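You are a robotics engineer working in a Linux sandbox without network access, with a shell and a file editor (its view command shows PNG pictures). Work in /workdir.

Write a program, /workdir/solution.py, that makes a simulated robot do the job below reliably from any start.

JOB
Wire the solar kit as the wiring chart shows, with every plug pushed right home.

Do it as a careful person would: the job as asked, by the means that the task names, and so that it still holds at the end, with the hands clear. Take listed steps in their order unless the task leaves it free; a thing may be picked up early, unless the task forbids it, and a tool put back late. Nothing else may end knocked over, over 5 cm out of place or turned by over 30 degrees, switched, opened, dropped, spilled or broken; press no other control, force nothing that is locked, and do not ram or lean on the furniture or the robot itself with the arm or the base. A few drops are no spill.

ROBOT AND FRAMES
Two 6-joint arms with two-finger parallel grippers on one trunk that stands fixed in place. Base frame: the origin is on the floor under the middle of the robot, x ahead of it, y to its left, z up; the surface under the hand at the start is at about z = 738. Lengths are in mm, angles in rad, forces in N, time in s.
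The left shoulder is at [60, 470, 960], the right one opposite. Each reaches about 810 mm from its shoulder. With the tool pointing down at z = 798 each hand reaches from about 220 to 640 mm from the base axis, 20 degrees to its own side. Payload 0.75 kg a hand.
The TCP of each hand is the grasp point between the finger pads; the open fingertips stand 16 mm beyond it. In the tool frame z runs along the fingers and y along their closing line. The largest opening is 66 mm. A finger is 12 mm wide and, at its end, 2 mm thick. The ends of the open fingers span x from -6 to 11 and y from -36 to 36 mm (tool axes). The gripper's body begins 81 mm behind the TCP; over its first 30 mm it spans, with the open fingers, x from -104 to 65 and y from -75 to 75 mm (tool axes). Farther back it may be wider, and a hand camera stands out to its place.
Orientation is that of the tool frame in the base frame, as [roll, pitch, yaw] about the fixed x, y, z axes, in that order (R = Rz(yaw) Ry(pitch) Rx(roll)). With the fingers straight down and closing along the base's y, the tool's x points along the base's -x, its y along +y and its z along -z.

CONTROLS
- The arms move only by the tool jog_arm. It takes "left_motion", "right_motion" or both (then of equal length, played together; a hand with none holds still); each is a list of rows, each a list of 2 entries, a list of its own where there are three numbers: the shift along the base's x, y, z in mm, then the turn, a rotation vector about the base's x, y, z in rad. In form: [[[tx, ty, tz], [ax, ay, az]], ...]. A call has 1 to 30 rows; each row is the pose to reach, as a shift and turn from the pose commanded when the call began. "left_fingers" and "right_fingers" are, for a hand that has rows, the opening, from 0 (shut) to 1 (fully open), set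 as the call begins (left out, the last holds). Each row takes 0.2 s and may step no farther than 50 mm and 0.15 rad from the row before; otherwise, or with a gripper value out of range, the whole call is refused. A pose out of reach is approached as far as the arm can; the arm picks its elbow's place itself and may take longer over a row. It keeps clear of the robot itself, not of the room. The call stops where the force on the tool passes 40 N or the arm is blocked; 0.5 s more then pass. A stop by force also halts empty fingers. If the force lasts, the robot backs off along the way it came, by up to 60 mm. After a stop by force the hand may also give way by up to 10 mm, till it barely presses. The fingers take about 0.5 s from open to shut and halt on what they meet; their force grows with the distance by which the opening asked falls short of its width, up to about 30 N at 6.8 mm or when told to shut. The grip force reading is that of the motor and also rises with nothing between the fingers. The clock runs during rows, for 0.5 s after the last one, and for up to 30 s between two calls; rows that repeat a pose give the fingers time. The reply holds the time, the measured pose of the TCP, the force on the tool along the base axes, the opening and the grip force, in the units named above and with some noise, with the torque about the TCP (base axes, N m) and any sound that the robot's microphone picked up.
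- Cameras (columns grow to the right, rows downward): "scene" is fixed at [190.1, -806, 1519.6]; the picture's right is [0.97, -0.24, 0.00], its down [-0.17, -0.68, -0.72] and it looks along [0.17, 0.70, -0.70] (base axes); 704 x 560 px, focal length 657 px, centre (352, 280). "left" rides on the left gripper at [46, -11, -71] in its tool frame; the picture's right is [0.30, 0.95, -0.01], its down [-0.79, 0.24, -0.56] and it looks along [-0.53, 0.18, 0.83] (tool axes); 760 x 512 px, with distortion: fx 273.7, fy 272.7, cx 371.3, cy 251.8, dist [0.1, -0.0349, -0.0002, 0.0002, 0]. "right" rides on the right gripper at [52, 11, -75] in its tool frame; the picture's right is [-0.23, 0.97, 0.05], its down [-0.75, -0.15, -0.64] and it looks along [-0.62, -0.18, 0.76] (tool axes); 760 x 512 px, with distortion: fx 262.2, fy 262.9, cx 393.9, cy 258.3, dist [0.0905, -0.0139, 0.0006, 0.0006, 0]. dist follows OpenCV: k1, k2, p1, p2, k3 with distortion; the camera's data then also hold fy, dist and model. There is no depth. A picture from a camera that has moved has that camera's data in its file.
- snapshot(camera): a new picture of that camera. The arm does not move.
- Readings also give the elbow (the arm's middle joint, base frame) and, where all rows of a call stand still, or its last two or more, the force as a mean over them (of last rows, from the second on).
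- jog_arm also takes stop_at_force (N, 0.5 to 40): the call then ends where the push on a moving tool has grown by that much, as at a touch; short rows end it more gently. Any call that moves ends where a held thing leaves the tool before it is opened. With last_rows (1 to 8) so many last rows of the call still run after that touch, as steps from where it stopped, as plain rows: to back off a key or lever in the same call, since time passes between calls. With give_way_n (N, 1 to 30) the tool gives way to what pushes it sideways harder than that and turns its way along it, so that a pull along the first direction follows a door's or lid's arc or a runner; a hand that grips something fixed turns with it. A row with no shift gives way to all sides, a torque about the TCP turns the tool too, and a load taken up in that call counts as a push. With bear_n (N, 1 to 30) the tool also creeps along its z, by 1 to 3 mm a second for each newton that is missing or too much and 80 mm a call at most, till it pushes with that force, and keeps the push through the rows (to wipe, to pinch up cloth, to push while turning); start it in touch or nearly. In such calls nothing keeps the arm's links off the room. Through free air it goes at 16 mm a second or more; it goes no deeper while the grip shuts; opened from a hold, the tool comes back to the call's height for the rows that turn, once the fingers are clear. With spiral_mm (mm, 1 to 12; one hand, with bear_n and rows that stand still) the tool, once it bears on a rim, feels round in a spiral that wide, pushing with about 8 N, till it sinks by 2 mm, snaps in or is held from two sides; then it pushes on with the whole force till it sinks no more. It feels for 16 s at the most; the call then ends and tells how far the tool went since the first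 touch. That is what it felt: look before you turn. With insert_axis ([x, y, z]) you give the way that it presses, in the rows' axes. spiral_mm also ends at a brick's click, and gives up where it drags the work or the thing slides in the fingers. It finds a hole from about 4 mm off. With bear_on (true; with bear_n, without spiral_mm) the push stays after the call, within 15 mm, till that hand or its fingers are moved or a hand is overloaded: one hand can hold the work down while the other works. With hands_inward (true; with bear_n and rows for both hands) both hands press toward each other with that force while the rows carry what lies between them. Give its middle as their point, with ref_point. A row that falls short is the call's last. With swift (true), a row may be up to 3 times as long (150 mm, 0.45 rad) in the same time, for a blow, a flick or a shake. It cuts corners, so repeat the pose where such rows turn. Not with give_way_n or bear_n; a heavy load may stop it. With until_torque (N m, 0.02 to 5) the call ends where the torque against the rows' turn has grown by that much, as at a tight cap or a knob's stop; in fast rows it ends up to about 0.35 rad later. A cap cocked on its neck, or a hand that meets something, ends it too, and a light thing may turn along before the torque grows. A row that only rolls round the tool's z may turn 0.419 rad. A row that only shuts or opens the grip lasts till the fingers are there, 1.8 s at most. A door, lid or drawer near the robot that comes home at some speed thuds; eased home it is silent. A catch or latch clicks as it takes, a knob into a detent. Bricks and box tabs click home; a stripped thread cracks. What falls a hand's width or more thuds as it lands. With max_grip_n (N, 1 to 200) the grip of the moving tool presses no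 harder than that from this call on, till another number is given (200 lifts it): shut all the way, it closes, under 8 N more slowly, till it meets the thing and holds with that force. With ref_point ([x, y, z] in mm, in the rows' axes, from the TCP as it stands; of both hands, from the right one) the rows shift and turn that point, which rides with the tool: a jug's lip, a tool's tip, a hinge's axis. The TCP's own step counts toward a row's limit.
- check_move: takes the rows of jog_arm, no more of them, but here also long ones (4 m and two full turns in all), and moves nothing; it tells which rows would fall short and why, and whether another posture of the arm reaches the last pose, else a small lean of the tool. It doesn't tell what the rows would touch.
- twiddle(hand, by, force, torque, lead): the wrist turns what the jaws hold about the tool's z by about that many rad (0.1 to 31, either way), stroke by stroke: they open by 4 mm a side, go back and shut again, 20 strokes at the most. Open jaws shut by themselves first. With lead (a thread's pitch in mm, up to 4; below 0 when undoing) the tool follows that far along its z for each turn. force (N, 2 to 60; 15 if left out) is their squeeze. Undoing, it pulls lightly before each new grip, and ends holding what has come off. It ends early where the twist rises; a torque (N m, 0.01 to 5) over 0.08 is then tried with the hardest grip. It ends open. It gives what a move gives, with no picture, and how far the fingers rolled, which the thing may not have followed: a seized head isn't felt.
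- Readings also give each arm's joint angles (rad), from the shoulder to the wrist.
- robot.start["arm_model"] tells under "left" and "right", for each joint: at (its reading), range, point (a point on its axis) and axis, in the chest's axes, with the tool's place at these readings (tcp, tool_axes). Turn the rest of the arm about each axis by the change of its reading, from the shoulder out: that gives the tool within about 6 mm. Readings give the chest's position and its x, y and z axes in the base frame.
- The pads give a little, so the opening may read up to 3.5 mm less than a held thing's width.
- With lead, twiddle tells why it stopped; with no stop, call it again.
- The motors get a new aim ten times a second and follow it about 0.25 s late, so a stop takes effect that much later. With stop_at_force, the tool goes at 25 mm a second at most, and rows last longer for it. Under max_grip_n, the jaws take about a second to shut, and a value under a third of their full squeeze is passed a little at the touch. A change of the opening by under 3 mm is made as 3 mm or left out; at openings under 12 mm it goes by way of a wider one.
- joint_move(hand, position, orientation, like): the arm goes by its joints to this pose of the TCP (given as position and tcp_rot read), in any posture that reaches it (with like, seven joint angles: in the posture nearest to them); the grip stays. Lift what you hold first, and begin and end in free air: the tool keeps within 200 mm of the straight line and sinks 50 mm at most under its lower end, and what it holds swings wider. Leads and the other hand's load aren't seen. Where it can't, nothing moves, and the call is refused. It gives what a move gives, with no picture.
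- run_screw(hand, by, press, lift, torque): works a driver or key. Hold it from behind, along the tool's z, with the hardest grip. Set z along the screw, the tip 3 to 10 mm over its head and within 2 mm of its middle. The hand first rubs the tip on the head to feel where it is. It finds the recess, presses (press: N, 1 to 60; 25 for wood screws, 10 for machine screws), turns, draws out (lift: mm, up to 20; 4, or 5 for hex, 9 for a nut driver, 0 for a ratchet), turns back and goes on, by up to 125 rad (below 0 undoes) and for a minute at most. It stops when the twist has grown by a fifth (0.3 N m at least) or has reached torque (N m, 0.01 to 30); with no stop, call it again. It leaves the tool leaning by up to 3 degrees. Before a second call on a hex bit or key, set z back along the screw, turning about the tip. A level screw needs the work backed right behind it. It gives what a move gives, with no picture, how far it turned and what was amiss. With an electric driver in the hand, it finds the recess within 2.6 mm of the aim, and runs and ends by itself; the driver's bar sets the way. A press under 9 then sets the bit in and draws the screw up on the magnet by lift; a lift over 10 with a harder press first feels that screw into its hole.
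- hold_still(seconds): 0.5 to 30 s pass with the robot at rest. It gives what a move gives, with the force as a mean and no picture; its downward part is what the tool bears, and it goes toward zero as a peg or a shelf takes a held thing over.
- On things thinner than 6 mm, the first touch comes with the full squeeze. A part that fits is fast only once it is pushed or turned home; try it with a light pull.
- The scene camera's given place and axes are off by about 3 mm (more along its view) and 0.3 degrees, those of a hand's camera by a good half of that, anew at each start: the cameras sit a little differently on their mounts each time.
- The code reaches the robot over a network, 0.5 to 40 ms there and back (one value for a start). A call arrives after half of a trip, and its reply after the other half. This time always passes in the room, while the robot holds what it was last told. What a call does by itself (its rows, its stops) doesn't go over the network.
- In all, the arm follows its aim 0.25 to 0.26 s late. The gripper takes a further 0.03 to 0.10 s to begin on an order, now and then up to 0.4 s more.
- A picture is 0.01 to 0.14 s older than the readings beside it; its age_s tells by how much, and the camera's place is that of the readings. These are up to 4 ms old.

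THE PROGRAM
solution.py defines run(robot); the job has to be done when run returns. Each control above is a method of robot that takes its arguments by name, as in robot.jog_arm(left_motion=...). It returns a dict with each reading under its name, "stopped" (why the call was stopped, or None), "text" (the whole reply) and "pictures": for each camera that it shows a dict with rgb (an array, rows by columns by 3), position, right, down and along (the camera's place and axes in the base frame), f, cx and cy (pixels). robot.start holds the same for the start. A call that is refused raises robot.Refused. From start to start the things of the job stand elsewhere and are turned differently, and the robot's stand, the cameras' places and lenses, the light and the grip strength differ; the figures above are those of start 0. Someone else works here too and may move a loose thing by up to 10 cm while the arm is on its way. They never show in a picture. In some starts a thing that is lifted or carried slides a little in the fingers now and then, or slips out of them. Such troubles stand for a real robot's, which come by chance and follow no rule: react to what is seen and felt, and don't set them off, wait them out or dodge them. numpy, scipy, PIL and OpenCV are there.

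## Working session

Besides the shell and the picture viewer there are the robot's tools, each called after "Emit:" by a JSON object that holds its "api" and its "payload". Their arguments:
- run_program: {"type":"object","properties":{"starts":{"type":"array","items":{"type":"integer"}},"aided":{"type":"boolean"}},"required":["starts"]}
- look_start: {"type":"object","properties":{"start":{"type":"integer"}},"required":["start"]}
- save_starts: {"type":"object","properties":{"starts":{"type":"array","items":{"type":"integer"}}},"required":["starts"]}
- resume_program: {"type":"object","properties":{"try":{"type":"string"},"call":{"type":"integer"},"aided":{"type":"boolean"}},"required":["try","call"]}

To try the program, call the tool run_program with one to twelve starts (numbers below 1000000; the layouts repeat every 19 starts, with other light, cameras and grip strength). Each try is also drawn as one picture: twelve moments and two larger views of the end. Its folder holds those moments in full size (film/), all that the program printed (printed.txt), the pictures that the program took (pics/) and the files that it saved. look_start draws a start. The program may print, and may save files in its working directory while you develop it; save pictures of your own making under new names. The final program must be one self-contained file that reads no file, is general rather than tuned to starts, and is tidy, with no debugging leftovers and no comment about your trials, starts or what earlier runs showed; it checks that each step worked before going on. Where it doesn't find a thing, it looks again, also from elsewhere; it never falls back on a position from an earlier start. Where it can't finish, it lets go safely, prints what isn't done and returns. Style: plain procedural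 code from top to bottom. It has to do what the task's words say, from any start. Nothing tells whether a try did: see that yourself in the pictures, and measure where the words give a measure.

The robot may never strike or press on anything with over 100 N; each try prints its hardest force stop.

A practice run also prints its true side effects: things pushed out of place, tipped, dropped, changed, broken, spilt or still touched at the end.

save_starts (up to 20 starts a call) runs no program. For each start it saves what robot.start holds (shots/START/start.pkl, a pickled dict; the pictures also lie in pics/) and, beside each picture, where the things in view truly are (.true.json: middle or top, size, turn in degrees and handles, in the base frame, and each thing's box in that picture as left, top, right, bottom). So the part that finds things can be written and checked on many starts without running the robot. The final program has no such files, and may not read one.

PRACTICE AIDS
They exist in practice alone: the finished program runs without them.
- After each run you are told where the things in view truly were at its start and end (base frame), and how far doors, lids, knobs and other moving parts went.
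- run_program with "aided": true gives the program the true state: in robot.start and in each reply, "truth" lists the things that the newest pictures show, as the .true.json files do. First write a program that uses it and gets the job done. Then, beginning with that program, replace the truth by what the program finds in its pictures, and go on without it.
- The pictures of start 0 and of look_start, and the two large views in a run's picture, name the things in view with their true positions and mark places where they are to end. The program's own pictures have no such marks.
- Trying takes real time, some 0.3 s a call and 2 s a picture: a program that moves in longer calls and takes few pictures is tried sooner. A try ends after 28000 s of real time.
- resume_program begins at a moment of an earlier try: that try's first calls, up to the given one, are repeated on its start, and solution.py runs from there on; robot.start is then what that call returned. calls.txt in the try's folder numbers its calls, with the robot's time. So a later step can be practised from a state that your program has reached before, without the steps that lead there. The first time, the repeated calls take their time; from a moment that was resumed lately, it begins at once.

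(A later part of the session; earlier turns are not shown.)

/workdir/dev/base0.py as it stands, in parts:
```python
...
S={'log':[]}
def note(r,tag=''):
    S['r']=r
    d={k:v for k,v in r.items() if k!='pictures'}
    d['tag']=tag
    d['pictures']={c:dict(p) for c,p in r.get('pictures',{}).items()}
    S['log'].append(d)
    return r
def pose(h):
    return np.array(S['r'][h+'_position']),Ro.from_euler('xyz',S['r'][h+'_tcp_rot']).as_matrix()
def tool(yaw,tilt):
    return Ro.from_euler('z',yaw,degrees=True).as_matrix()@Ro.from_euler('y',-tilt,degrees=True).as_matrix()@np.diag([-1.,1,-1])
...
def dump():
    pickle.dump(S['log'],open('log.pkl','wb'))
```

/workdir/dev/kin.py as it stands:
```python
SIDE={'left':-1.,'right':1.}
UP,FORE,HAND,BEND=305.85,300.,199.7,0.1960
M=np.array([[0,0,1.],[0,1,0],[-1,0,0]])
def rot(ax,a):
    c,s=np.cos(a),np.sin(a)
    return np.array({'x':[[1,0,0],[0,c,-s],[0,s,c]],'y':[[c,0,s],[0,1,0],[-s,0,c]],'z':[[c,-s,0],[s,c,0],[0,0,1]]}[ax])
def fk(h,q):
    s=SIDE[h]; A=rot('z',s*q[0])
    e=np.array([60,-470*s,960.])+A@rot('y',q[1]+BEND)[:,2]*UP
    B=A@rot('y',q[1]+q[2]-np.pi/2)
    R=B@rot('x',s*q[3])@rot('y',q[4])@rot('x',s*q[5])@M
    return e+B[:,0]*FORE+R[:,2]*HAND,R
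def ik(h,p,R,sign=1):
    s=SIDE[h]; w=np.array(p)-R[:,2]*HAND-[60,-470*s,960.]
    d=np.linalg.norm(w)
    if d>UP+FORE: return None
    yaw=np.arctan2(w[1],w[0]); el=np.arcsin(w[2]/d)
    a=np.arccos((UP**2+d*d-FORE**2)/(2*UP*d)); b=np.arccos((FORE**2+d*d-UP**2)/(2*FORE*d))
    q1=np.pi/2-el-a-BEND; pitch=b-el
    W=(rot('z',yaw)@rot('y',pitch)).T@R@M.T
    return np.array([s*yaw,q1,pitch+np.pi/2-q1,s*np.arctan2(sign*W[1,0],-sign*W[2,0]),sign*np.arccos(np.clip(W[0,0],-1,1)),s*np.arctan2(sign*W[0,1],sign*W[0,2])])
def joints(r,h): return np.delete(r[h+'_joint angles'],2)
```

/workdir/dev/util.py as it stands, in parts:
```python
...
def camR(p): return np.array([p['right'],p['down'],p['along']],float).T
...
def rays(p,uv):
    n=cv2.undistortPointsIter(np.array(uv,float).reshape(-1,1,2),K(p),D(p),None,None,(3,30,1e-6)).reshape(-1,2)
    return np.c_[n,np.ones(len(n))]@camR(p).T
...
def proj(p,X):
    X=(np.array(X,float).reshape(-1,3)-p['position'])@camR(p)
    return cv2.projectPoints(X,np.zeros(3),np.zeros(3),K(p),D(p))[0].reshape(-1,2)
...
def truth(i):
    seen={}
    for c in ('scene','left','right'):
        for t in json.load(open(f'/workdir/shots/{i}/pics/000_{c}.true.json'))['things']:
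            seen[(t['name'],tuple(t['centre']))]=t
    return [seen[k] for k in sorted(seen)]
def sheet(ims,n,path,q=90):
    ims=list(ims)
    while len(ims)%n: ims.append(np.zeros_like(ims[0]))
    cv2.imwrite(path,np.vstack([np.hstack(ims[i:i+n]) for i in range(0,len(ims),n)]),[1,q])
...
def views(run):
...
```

```bash
cd /workdir/dev; cat >> util.py <<'EOF'
def cviews(run):
    V=views(run); V=[v for v in V if v['cam']!='scene']+[v for v in V if v['cam']=='scene'][-1:]
    s=pickle.load(open(f'/workdir/dev/sfm_{run}.pkl','rb'))
    for v,R,C in zip(V,s['R'],s['C']):
        v['position']=C; v['right'],v['down'],v['along']=R.T
    return V
def plane_view(v,o,ex,ey,w,h,res):
    a,b=np.meshgrid((np.arange(w)-w/2)*res,(np.arange(h)-h/2)*res)
    X=np.array(o)+a[...,None]*ex+b[...,None]*ey
    uv=proj(v,X).astype(np.float32).reshape(h,w,2)
    Y=(X-v['position'])@camR(v); uv[(Y[...,2]<1)|(np.hypot(Y[...,0],Y[...,1])>1.9*Y[...,2])]=-9
    return cv2.remap(v['rgb'][...,::-1],uv,None,cv2.INTER_CUBIC)
EOF
cat > t1.py <<'EOF'
from util import *
V=cviews('005_start0')
obs=[]
for i,v in enumerate(V):
    g=cv2.resize(v['rgb'].min(2),None,fx=3,fy=3,interpolation=cv2.INTER_CUBIC); pts=[]
    for t in range(50,200,15):
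        cs,hi=cv2.findContours((g>t).astype(np.uint8),cv2.RETR_CCOMP,cv2.CHAIN_APPROX_NONE)
        for c,k in zip(cs,hi[0]):
            if k[3]<0 and k[2]>=0 and hi[0][k[2]][0]<0:
                m=cv2.moments(c);n=cv2.moments(cs[k[2]])
                if m['m00']>400 and .1<n['m00']/m['m00']<.5 and m['m00']>.93*cv2.contourArea(cv2.convexHull(c)):
                    a=np.array([m['m10'],m['m01']])/m['m00'];b=np.array([n['m10'],n['m01']])/n['m00']
                    if np.linalg.norm(a-b)<.06*m['m00']**.5: pts.append((a-1)/3)
    u=[]
    for p in pts:
        g=[q for q in pts if np.linalg.norm(p-q)<3]
        if len(g)>1 and all(np.linalg.norm(p-q)>3 for q in u): u.append(np.median(g,0))
    for p in u:
        r=rays(v,p)[0]; obs.append((i,v['position'],r/np.linalg.norm(r)))
C=np.array([o[1] for o in obs]);Dd=np.array([o[2] for o in obs]);ims=[]
for g in [(462,330,772),(470,160,772),(482,5,772),(485,-43,772),(491,-94,772),(496,-148,772),(510,-332,772),(526,-487,772)]:
    x=np.array(g,float)
    A=np.eye(3)-Dd[:,:,None]*Dd[:,None]
    for th in (22,10,4,2,1.5):
        s=np.linalg.norm(np.einsum('nij,nj->ni',A,x-C),axis=1)<th
        x=np.linalg.solve(A[s].sum(0)+1e-6*np.eye(3),np.einsum('nij,nj->i',A[s],C[s])+1e-6*x)
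    print(x,s.sum(),np.linalg.norm(np.einsum('nij,nj->ni',A,x-C),axis=1)[s].mean())
    if s.sum():
        i=obs[np.where(s)[0][np.argmin(np.linalg.norm(C[s]-x,axis=1))]][0]
        ims.append(plane_view(V[i],x,np.array([.09,-.996,0]),np.array([0,0,-1]),400,600,.125))
sheet(ims,4,'../v/a.jpg',95)
ims=[]
for t in truth(0):
    if 'plug' in t['name']:
        c=np.array(t['centre']); a=np.radians(t['yaw']+90); d=np.array([np.cos(a),np.sin(a),0])
        sc=[]
        for v in V:
            uv=proj(v,c)[0]; e=v['position']-c
            sc.append(np.linalg.norm(e)**4/e[2]**3+1e5*(not(100<uv[0]<660 and 30<uv[1]<170) or e@v['along']>0))
        v=V[np.argmin(sc)]
        im=plane_view(v,c,d,np.cross(d,[0,0,1]),800,300,.1)
        for k in range(0,800,50): cv2.line(im,(k,0),(k,10),(0,0,0),2)
        print(t['name'],v['position']-c)
        ims.append(im)
sheet(ims,2,'../v/b.jpg',95)
EOF
python3 t1.py
```

```text
[456.787 325.537 777.39 ] 15 0.19716274919599733
[470.014 165.707 776.863] 22 0.19888885743049728
[484.549  -8.954 776.168] 24 0.18823660119791988
[488.67  -58.921 775.993] 19 0.15694964069186748
[ 492.585 -108.778  775.995] 15 0.13312010376734404
[ 496.737 -158.609  775.802] 20 0.23253085975996585
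[ 511.326 -333.63   774.997] 16 0.1884688964394539
[ 524.3   -493.318  774.483] 10 0.2023854968318875
blue plug [-53.612 -26.676 125.811]
blue plug [-62.612 -70.676 125.811]
red plug [-87.317 108.711 188.034]
red plug [-101.249   12.198  110.031]
white plug [-145.325   26.749  196.02 ]
white plug [-170.325  -69.251  196.02 ]
yellow plug [-72.589  39.462 230.588]
yellow plug [-86.227 -13.665 111.57 ]
```

View /workdir/v/a.jpg

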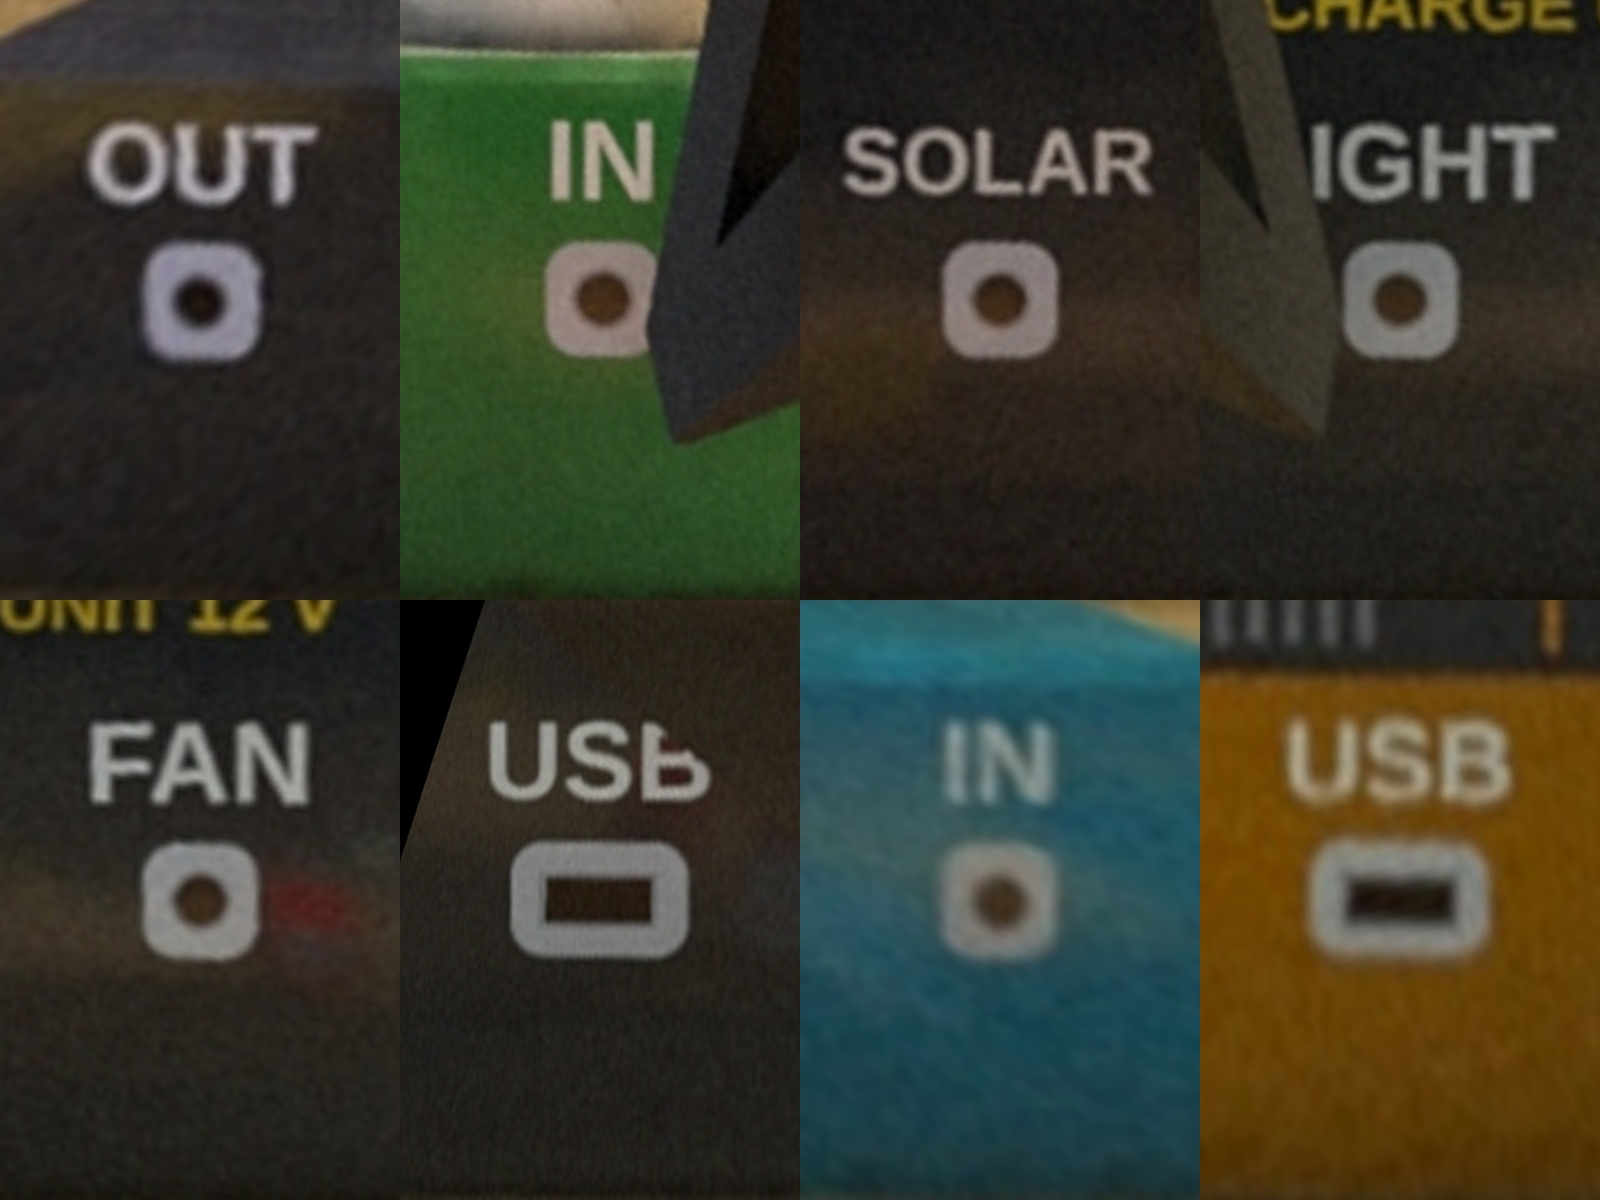

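View /workdir/v/b.jpg

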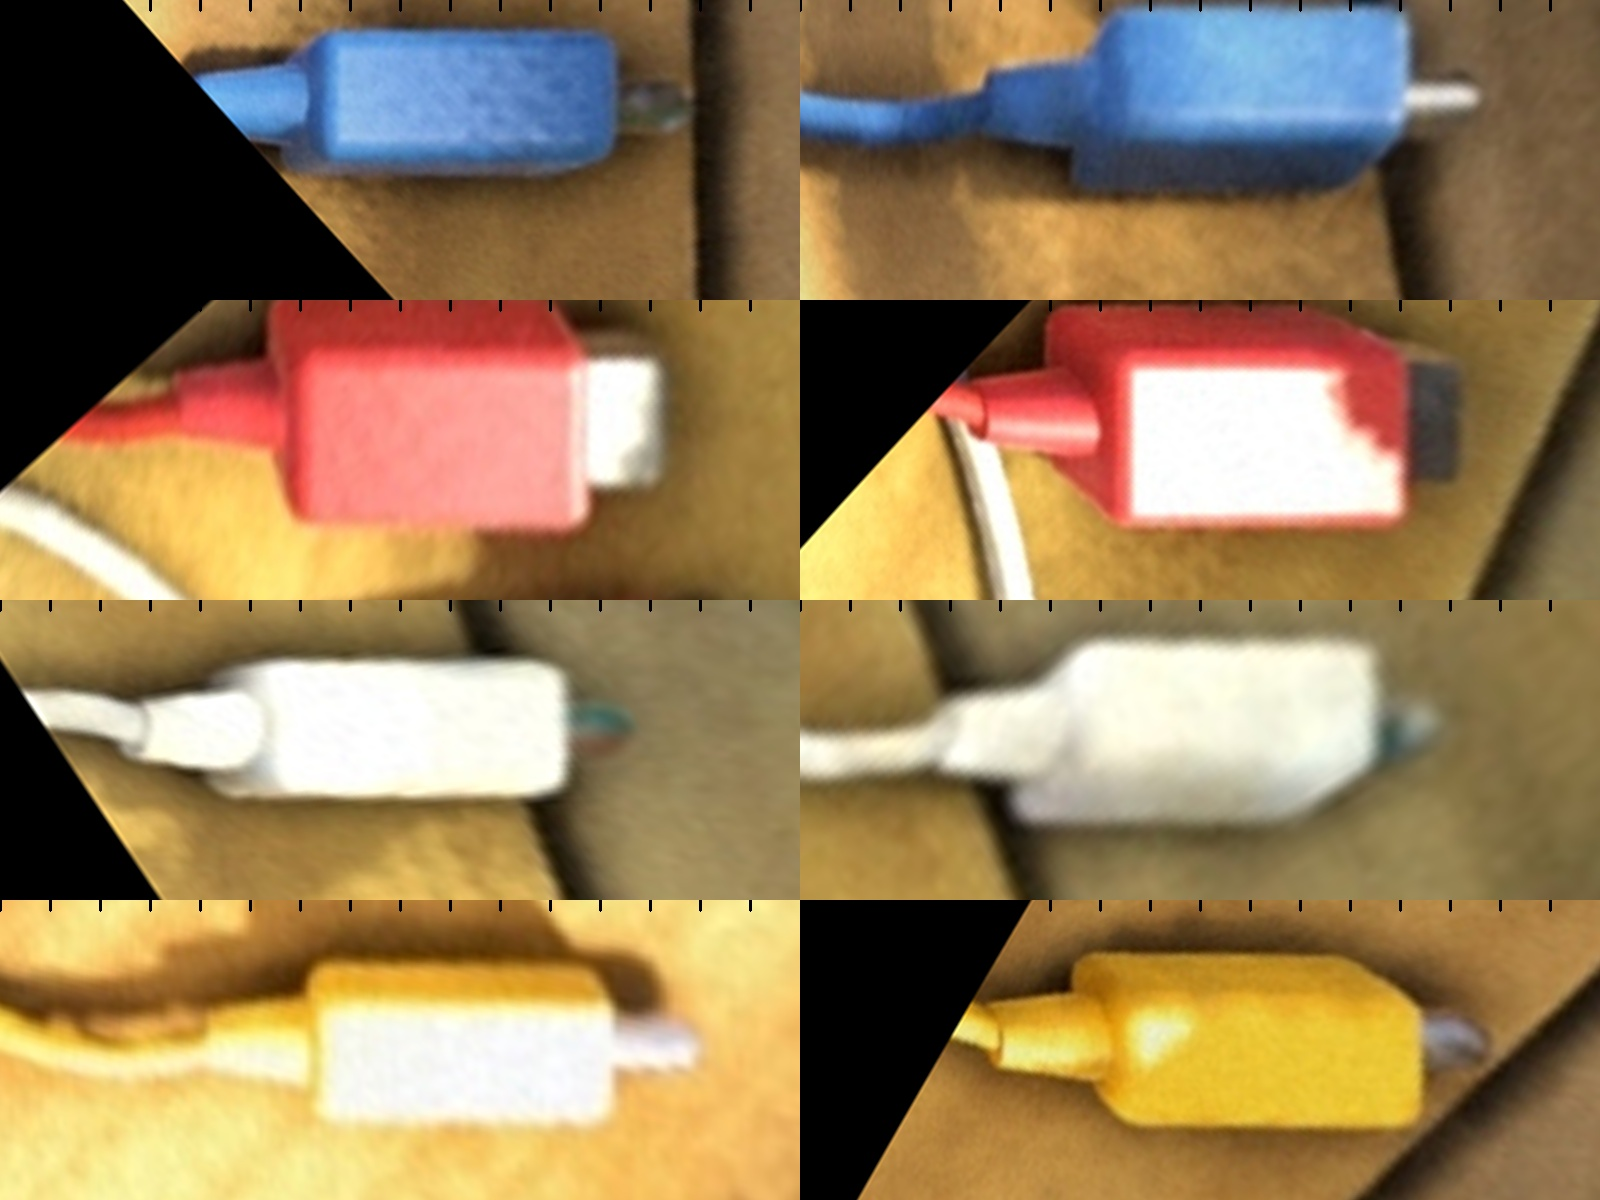

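```bash
cd /workdir; cat > dev/go2.py <<'EOF'
import cv2
CMD={}
def jn(h):
    q=joints(S['r'],h); p,R=pose(h); e=ik(h,p,R,np.sign(q[4]) or 1)
    return q if e is None or abs(e-q).max()>.05 else e
def jmove(robot,h,p,R,sign=1):
    r=note(robot.joint_move(hand=h,position=list(map(float,p)),orientation=Ro.from_matrix(R).as_euler('xyz').tolist(),like=np.insert(ik(h,p,R,sign),2,0).tolist()))
    CMD[h]=(np.array(p,float),R); return r
def drive(robot,h,poses,**kw):
    p0,R0=CMD[h]
    r=note(robot.jog_arm(**{h+'_motion':[[(p-p0).tolist(),Ro.from_matrix(R@R0.T).as_rotvec().tolist()] for p,R in poses]},**kw))
    CMD[h]=poses[-1]; S['log'][-1]['cmd']=dict(CMD)
    if r['stopped'] or 'reach' in r['text']: print('STOP',r['stopped'],[l for l in r['text'].split('\n') if 'reach' in l])
    return r
def snap(robot,c,tag=''):
    r=robot.snapshot(camera=c)
    old=S['r']; note({**old,**r},tag)
    for p in S['log'][-1]['pictures'].values():
        p['rgb']=cv2.imencode('.jpg',p['rgb'][...,::-1],[1,97,cv2.IMWRITE_JPEG_SAMPLING_FACTOR,cv2.IMWRITE_JPEG_SAMPLING_FACTOR_444])[1]
    return r
EOF
cat dev/base0.py dev/kin.py dev/go2.py > solution.py; cat >> solution.py <<'EOF'
def run(robot):
    note(robot.start)
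    np.set_printoptions(precision=3,suppress=True,linewidth=200)
    rng=np.random.default_rng(0); D=[]
    try:
        for h in SIDE: jmove(robot,h,[300,-SIDE[h]*480,1050],tool(0,0))
        for h in SIDE:
            s=-SIDE[h]
            for P in ([400,s*30,880],[390,s*200,880]):
                jmove(robot,h,P,tool(0,40)); c0=ik(h,*CMD[h]); c=c0.copy()
                print('jm',((c-jn(h))*1000).round())
                for k in range(60):
                    big=k%6==0
                    c1=c0+rng.uniform(-1,1,6)*.06 if big else c+rng.normal(size=6)*.012
                    q0=jn(h)
                    ts=[.15,.5,.85,.97,1] if big else [.6,1]
                    qs=[c+(c1-c)*t for t in ts]
                    mode=0 if big else 1
                    if k%6==5:
                        mode=2; qs=[c1+np.array([12,25,20,20,12,15])*1e-3*a for a in (1.3,1.3,-1.1,-1.1,.95,.95,-.8,-.8,.65,.65,-.5,-.5,.35,-.2,0)]
                    r=drive(robot,h,[fk(h,q) for q in qs])
                    D.append((h,mode,c,c1,q0,jn(h),r[h+'_force'])); c=c1
            jmove(robot,h,[300,s*480,1050],tool(0,0))
        pickle.dump(D,open('id.pkl','wb'))
        jmove(robot,'right',[400,-50,850],tool(0,40))
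        for f in (1,.6,.3,.18,0):
            r=drive(robot,'right',[CMD['right']]*3,right_fingers=f); print(f,r['right_width'],r['right_grasp_force']); snap(robot,'right')
        jmove(robot,'left',[400,30,850],tool(-80,40)); snap(robot,'left')
        jmove(robot,'left',[380,90,900],tool(-90,40)); snap(robot,'left')
        jmove(robot,'left',[300,130,960],tool(-80,30)); snap(robot,'left')
    finally:
        dump()
        print('.'+' '*1500+'.')
EOF
```

```text
(no output)
```

Emit:
{"api": "run_program", "payload": {"starts": [0,2], "aided": true}}

```text
start 0: the program crashed; ended at 11 s after 9 calls; force stops 0; side effects: none; picture: runs/006_start0/film.png
truly, at the start (base frame, mm): yellow lead middle [305.0, -41.0, 740.0]; yellow plug middle [366.0, 77.0, 744.0], turned -40.0 degrees; yellow plug middle [409.0, 4.0, 744.0], turned -39.0 degrees; white lead middle [351.0, -279.0, 741.0]; white plug middle [476.0, -261.0, 744.0], turned -105.0 degrees; white plug middle [451.0, -357.0, 744.0], turned -105.0 degrees; blue lead middle [276.0, 271.0, 740.0]; blue plug middle [394.0, 278.0, 744.0], turned -96.0 degrees; blue plug middle [385.0, 234.0, 744.0], turned -87.0 degrees; red lead middle [297.0, -223.0, 742.0]; red plug middle [391.0, -168.0, 744.0], turned -73.0 degrees; red plug middle [414.0, -198.0, 744.0], turned -61.0 degrees
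truly, at the end (base frame, mm): yellow lead middle [305.0, -41.0, 740.0]; yellow plug middle [366.0, 77.0, 744.0], turned -40.0 degrees; yellow plug middle [409.0, 4.0, 744.0], turned -39.0 degrees; white lead middle [351.0, -279.0, 741.0]; white plug middle [476.0, -261.0, 744.0], turned -105.0 degrees; white plug middle [451.0, -357.0, 744.0], turned -105.0 degrees; blue lead middle [276.0, 271.0, 740.0]; blue plug middle [394.0, 278.0, 744.0], turned -96.0 degrees; blue plug middle [385.0, 234.0, 744.0], turned -87.0 degrees; red lead middle [297.0, -223.0, 742.0]; red plug middle [391.0, -168.0, 744.0], turned -73.0 degrees; red plug middle [414.0, -198.0, 744.0], turned -61.0 degrees; wiring chart middle [758.0, -136.0, 878.0], turned -84.0 degrees
jm [  1.  -8. -17.  -7.  -3.   5.]
.                                                                                                                                                                                                                                                                                                                                                                                                                                                                                                                                                                                                                                                                                                                                                                                                                                                                                                                                                                                                                                                                                                                                                                                                                                                                                                                                                                                                                                                                                                                                                            .
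Traceback (most recent call last):
  File "solution.py", line 92, in run
    r=drive(robot,h,[fk(h,q) for q in qs])
  File "solution.py", line 62, in drive
    r=note(robot.jog_arm(**{h+'_motion':[[(p-p0).tolist(),Ro.from_matrix(R@R0.T).as_rotvec().tolist()] for p,R in poses]},**kw))
           ~~~~~~~~~~~~~^^^^^^^^^^^^^^^^^^^^^^^^^^^^^^^^^^^^^^^^^^^^^^^^^^^^^^^^^^^^^^^^^^^^^^^^^^^^^^^^^^^^^^^^^^^^^^^^^^^^^^^
Refused: row 3 steps farther than a row can; nothing moved

start 2: the program crashed; ended at 10 s after 9 calls; force stops 0; side effects: none; picture: runs/006_start2/film.png
truly, at the start (base frame, mm): yellow lead middle [387.0, -58.0, 749.0]; yellow plug middle [487.0, -3.0, 752.0], turned -99.0 degrees; yellow plug middle [489.0, -37.0, 752.0], turned -35.0 degrees; white lead middle [312.0, -380.0, 749.0]; white plug middle [422.0, -441.0, 752.0], turned -168.0 degrees; white plug middle [323.0, -508.0, 752.0], turned -160.0 degrees; blue lead middle [425.0, 255.0, 749.0]; blue plug middle [554.0, 184.0, 752.0], turned -139.0 degrees; blue plug middle [452.0, 166.0, 752.0], turned -111.0 degrees; red lead middle [292.0, -258.0, 750.0]; red plug middle [404.0, -221.0, 752.0], turned -105.0 degrees; red plug middle [394.0, -296.0, 753.0], turned -85.0 degrees
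truly, at the end (base frame, mm): yellow lead middle [387.0, -58.0, 749.0]; yellow plug middle [487.0, -3.0, 752.0], turned -99.0 degrees; yellow plug middle [489.0, -37.0, 752.0], turned -35.0 degrees; white lead middle [312.0, -380.0, 749.0]; white plug middle [422.0, -441.0, 752.0], turned -168.0 degrees; white plug middle [323.0, -508.0, 752.0], turned -160.0 degrees; blue lead middle [425.0, 255.0, 749.0]; blue plug middle [554.0, 184.0, 752.0], turned -139.0 degrees; blue plug middle [452.0, 166.0, 752.0], turned -111.0 degrees; red lead middle [292.0, -258.0, 750.0]; red plug middle [404.0, -221.0, 752.0], turned -105.0 degrees; red plug middle [394.0, -296.0, 753.0], turned -85.0 degrees
jm [ -2.  -7. -19.  -5.  -2.   2.]
.                                                                                                                                                                                                                                                                                                                                                                                                                                                                                                                                                                                                                                                                                                                                                                                                                                                                                                                                                                                                                                                                                                                                                                                                                                                                                                                                                                                                                                                                                                                                                            .
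Traceback (most recent call last):
  File "solution.py", line 92, in run
    r=drive(robot,h,[fk(h,q) for q in qs])
  File "solution.py", line 62, in drive
    r=note(robot.jog_arm(**{h+'_motion':[[(p-p0).tolist(),Ro.from_matrix(R@R0.T).as_rotvec().tolist()] for p,R in poses]},**kw))
           ~~~~~~~~~~~~~^^^^^^^^^^^^^^^^^^^^^^^^^^^^^^^^^^^^^^^^^^^^^^^^^^^^^^^^^^^^^^^^^^^^^^^^^^^^^^^^^^^^^^^^^^^^^^^^^^^^^^^
Refused: row 3 steps farther than a row can; nothing moved
```

```bash
cd /workdir; ls runs; head -20 runs/006_start0/printed.txt | sed 's/  */ /g'; cd dev; cat > t2.py <<'EOF'
from util import *
ims=[]
for run in ('006_start0','006_start2'):
  Dd=pickle.load(open(f'../runs/{run}/id.pkl','rb'))
  for h in SIDE:
    for j in range(6):
        im=np.full((300,300,3),255,np.uint8)
        for k in range(-4,5):
            cv2.line(im,(150+k*30,0),(150+k*30,300),(200,200,200) if k else (0,0,0));cv2.line(im,(0,150+k*30),(300,150+k*30),(200,200,200) if k else (0,0,0))
        for n,(hh,m,c0,c1,q0,q1,F) in enumerate(Dd):
            if hh==h: cv2.circle(im,(int(150+np.clip((c1-q0)[j]*3000,-145,145)),int(150-(c1-q1)[j]*3000)),3,[(255,0,0),(0,0,255),(0,160,0)][m],-1 if n%120<60 else 1)
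        ims.append(im)
sheet(ims,6,'../v/a.jpg')
V=views('006_start0')[3:]
sheet([v['rgb'][::-1,::-1,::-1] for v in V[1:]][:1]+[v['rgb'][::-1,::-1,::-1] for v in V[3:]],2,'../v/b.jpg')
EOF
python3 t2.py
```

```text
003_start0
004_start0
005_start0
005_start2
005_start9
006_start0
006_start2
jm [ 1. -8. -17. -7. -3. 5.]
. .
Traceback (most recent call last):
 File "solution.py", line 92, in run
 r=drive(robot,h,[fk(h,q) for q in qs])
 File "solution.py", line 62, in drive
 r=note(robot.jog_arm(**{h+'_motion':[[(p-p0).tolist(),Ro.from_matrix(R@R0.T).as_rotvec().tolist()] for p,R in poses]},**kw))
 ~~~~~~~~~~~~~^^^^^^^^^^^^^^^^^^^^^^^^^^^^^^^^^^^^^^^^^^^^^^^^^^^^^^^^^^^^^^^^^^^^^^^^^^^^^^^^^^^^^^^^^^^^^^^^^^^^^^^
Refused: row 3 steps farther than a row can; nothing movedTraceback (most recent call last):
  File "/workdir/dev/t2.py", line 4, in <module>
    Dd=pickle.load(open(f'../runs/{run}/id.pkl','rb'))
                   ~~~~^^^^^^^^^^^^^^^^^^^^^^^^^^^^^^
FileNotFoundError: [Errno 2] No such file or directory: '../runs/006_start0/id.pkl'
```

View /workdir/v/a.jpg

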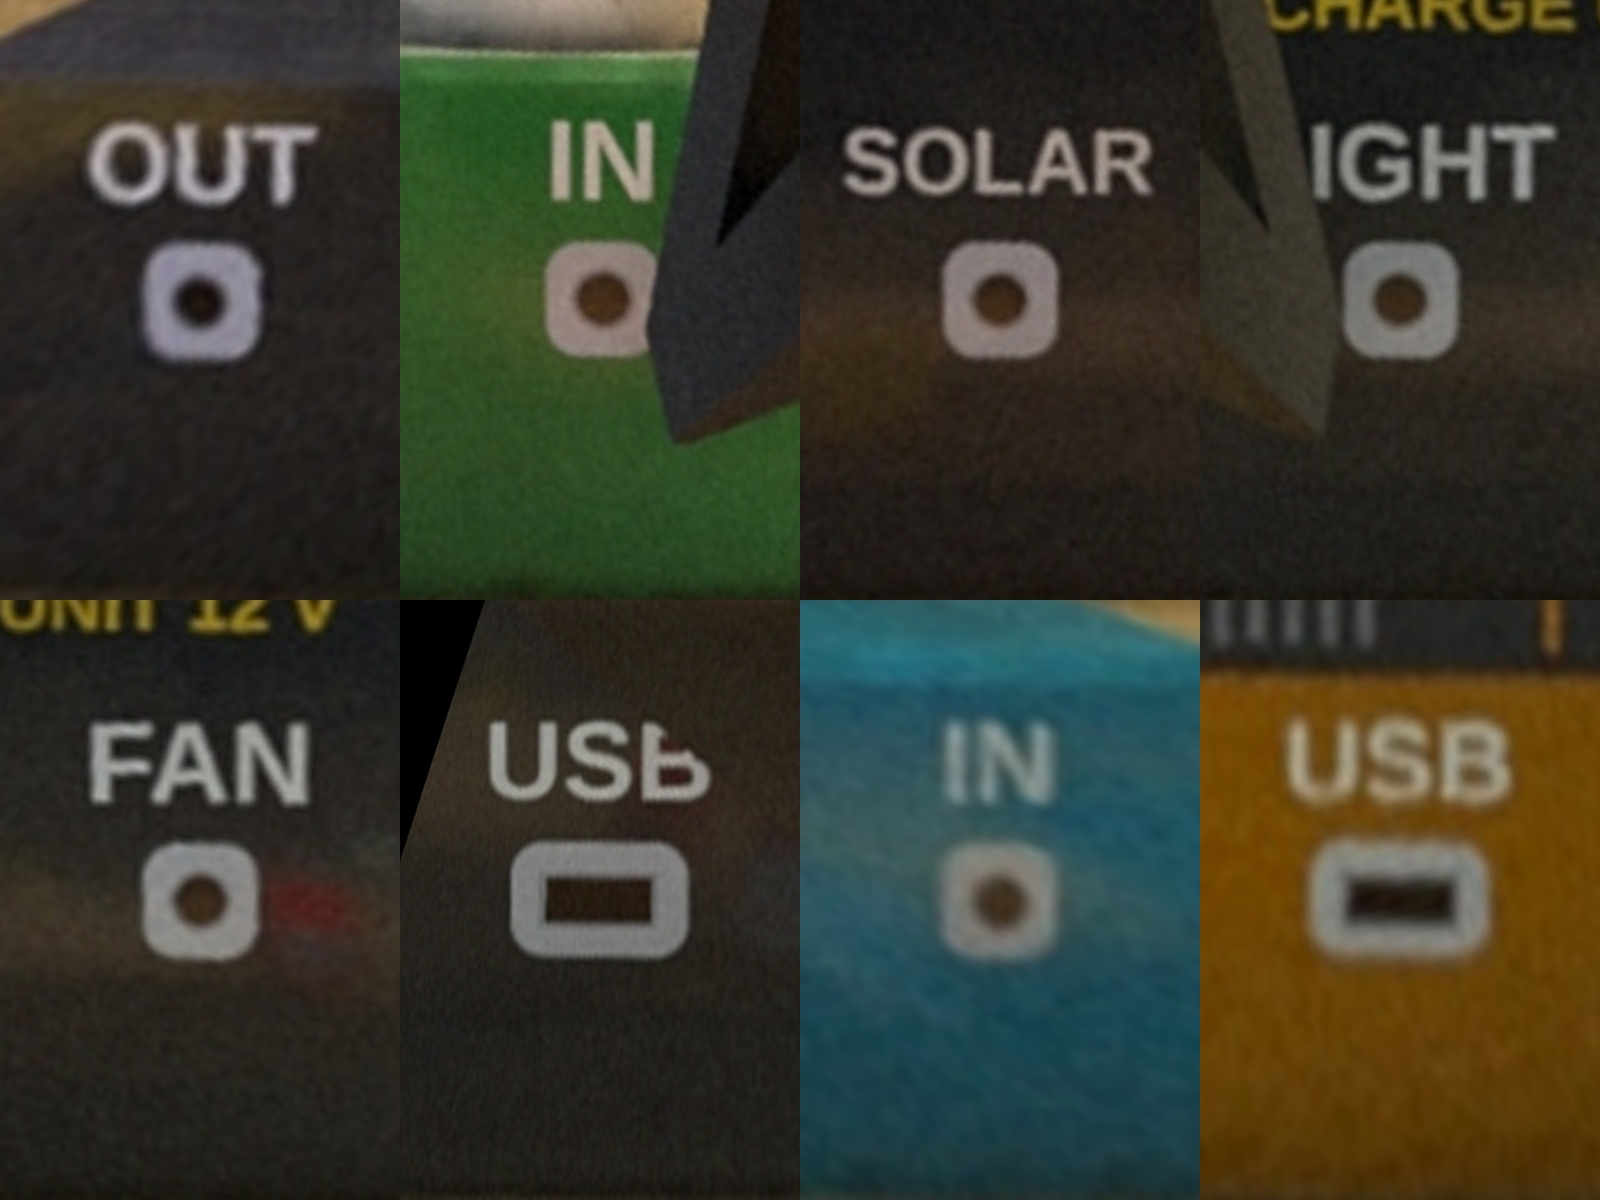

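View /workdir/v/b.jpg

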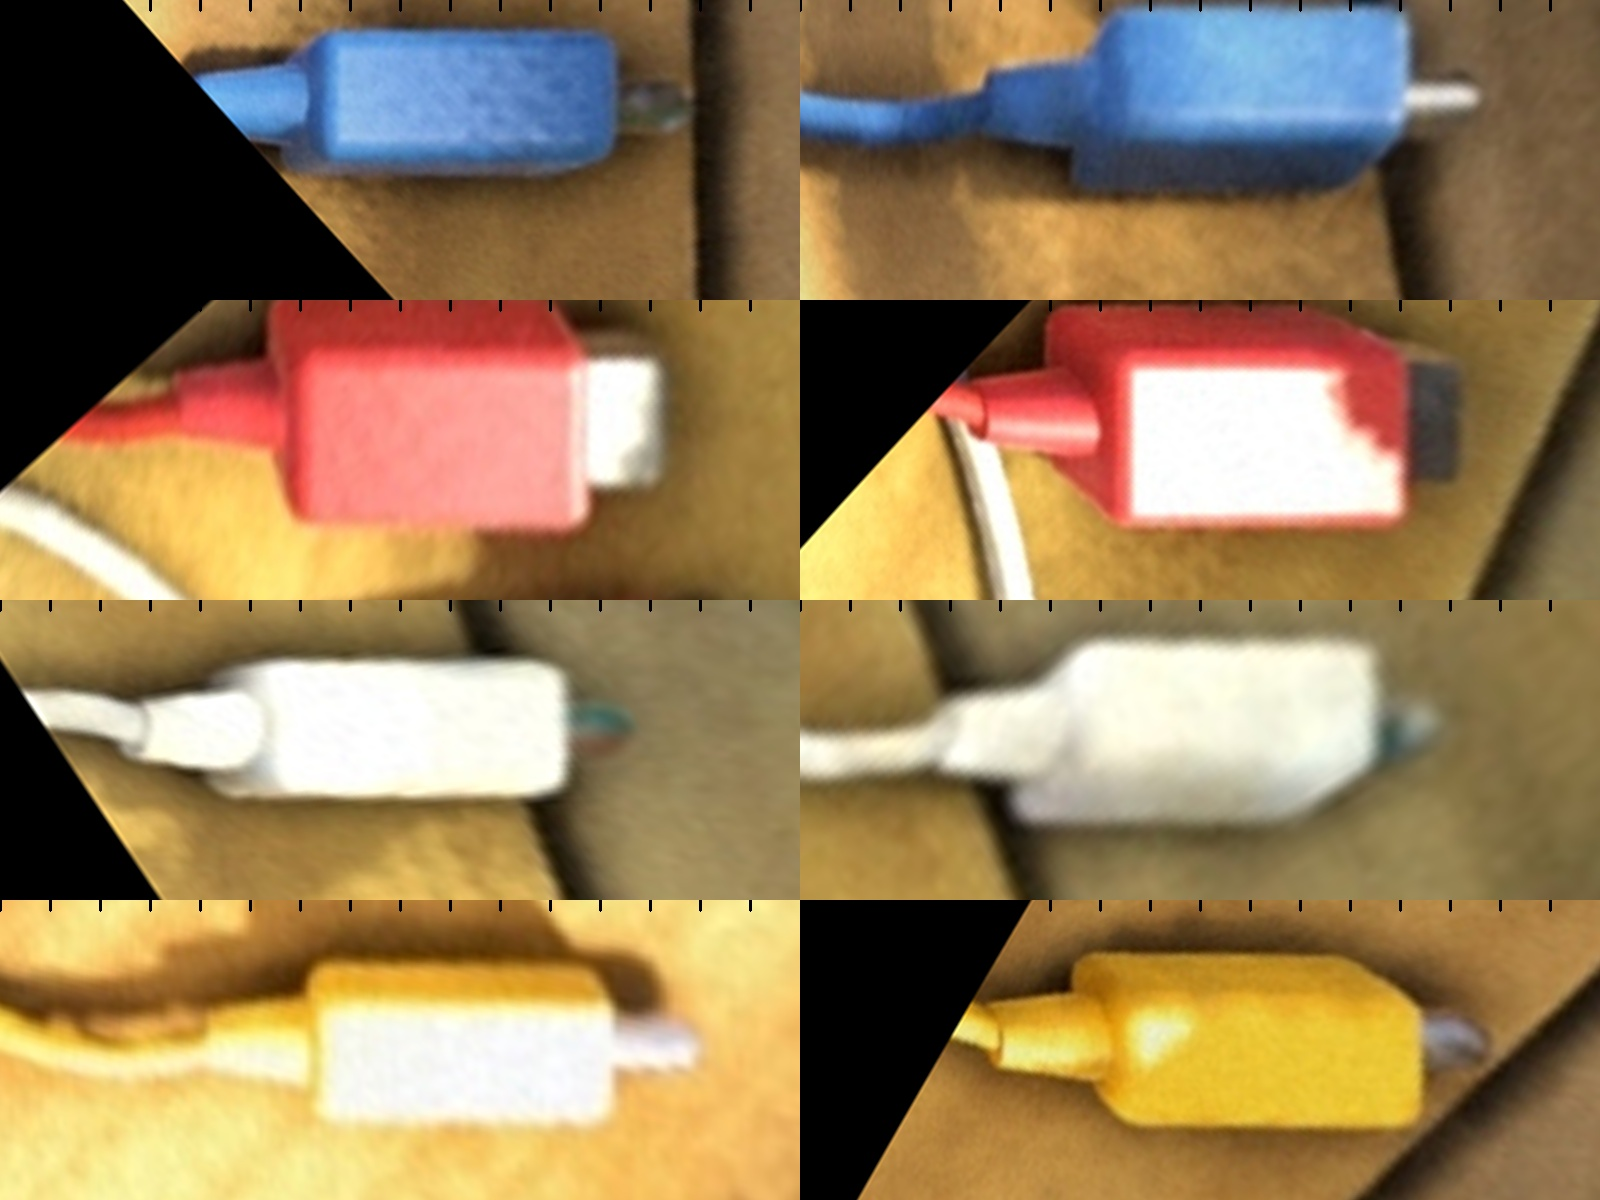

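```bash
cd /workdir; sed -i "s/if k%6==5:/if False:/; s/print('.'+' '\*1500+'.')/pass/" solution.py; rm v/a.jpg v/b.jpg
```

```text
(no output)
```

Emit:
{"api": "run_program", "payload": {"starts": [0,2], "aided": true}}

```text
start 0: the program ran to its end; ended at 276 s after 265 calls; force stops 0; side effects: none; picture: runs/007_start0/film.png
truly, at the start (base frame, mm): yellow lead middle [305.0, -41.0, 740.0]; yellow plug middle [366.0, 77.0, 744.0], turned -40.0 degrees; yellow plug middle [409.0, 4.0, 744.0], turned -39.0 degrees; white lead middle [351.0, -279.0, 741.0]; white plug middle [476.0, -261.0, 744.0], turned -105.0 degrees; white plug middle [451.0, -357.0, 744.0], turned -105.0 degrees; blue lead middle [276.0, 271.0, 740.0]; blue plug middle [394.0, 278.0, 744.0], turned -96.0 degrees; blue plug middle [385.0, 234.0, 744.0], turned -87.0 degrees; red lead middle [297.0, -223.0, 742.0]; red plug middle [391.0, -168.0, 744.0], turned -73.0 degrees; red plug middle [414.0, -198.0, 744.0], turned -61.0 degrees
truly, at the end (base frame, mm): yellow lead middle [305.0, -41.0, 740.0]; yellow plug middle [366.0, 77.0, 744.0], turned -40.0 degrees; yellow plug middle [409.0, 4.0, 744.0], turned -39.0 degrees; white lead middle [351.0, -279.0, 741.0]; white plug middle [476.0, -261.0, 744.0], turned -105.0 degrees; white plug middle [451.0, -357.0, 744.0], turned -105.0 degrees; blue lead middle [276.0, 271.0, 740.0]; blue plug middle [394.0, 278.0, 744.0], turned -96.0 degrees; red lead middle [297.0, -223.0, 742.0]; red plug middle [391.0, -168.0, 744.0], turned -73.0 degrees; red plug middle [414.0, -198.0, 744.0], turned -61.0 degrees; wiring chart middle [758.0, -136.0, 878.0], turned -84.0 degrees
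jm [  1.  -9. -17.  -9.  -3.   7.]
jm [ -7. -27.   3.  -7.  -3.  11.]
jm [  0.  -8. -17.  -7.  -2.   9.]
jm [ -4. -27.   0.  -0.  -1.  -5.]
1 66.1 0.0
0.6 39.9 0.0
0.3 19.9 0.0
0.18 11.9 0.1
0 0.0 23.6

start 2: the program ran to its end; ended at 272 s after 265 calls; force stops 0; side effects: none; picture: runs/007_start2/film.png
truly, at the start (base frame, mm): yellow lead middle [387.0, -58.0, 749.0]; yellow plug middle [487.0, -3.0, 752.0], turned -99.0 degrees; yellow plug middle [489.0, -37.0, 752.0], turned -35.0 degrees; white lead middle [312.0, -380.0, 749.0]; white plug middle [422.0, -441.0, 752.0], turned -168.0 degrees; white plug middle [323.0, -508.0, 752.0], turned -160.0 degrees; blue lead middle [425.0, 255.0, 749.0]; blue plug middle [554.0, 184.0, 752.0], turned -139.0 degrees; blue plug middle [452.0, 166.0, 752.0], turned -111.0 degrees; red lead middle [292.0, -258.0, 750.0]; red plug middle [404.0, -221.0, 752.0], turned -105.0 degrees; red plug middle [394.0, -296.0, 753.0], turned -85.0 degrees
truly, at the end (base frame, mm): yellow lead middle [387.0, -58.0, 749.0]; yellow plug middle [487.0, -3.0, 752.0], turned -99.0 degrees; yellow plug middle [489.0, -37.0, 752.0], turned -35.0 degrees; white lead middle [312.0, -380.0, 749.0]; white plug middle [422.0, -441.0, 752.0], turned -168.0 degrees; white plug middle [323.0, -508.0, 752.0], turned -160.0 degrees; blue lead middle [425.0, 255.0, 749.0]; blue plug middle [554.0, 184.0, 752.0], turned -139.0 degrees; blue plug middle [452.0, 166.0, 752.0], turned -111.0 degrees; red lead middle [292.0, -258.0, 750.0]; red plug middle [404.0, -221.0, 752.0], turned -105.0 degrees; red plug middle [394.0, -296.0, 753.0], turned -85.0 degrees
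jm [ -2.  -7. -19.  -5.  -2.   2.]
jm [ -4. -26.   0.  -4.   1.   8.]
jm [  1.  -8. -16. -16.  -3.  13.]
jm [ -2. -27.   5. -11.  -3.   8.]
1 65.9 0.1
0.6 40.0 0.1
0.3 20.2 0.0
0.18 11.9 0.1
0 0.0 20.5
```

```bash
cd /workdir/dev; sed -i 's/006_/007_/g' t2.py; python3 t2.py
```

```text
(no output)
```

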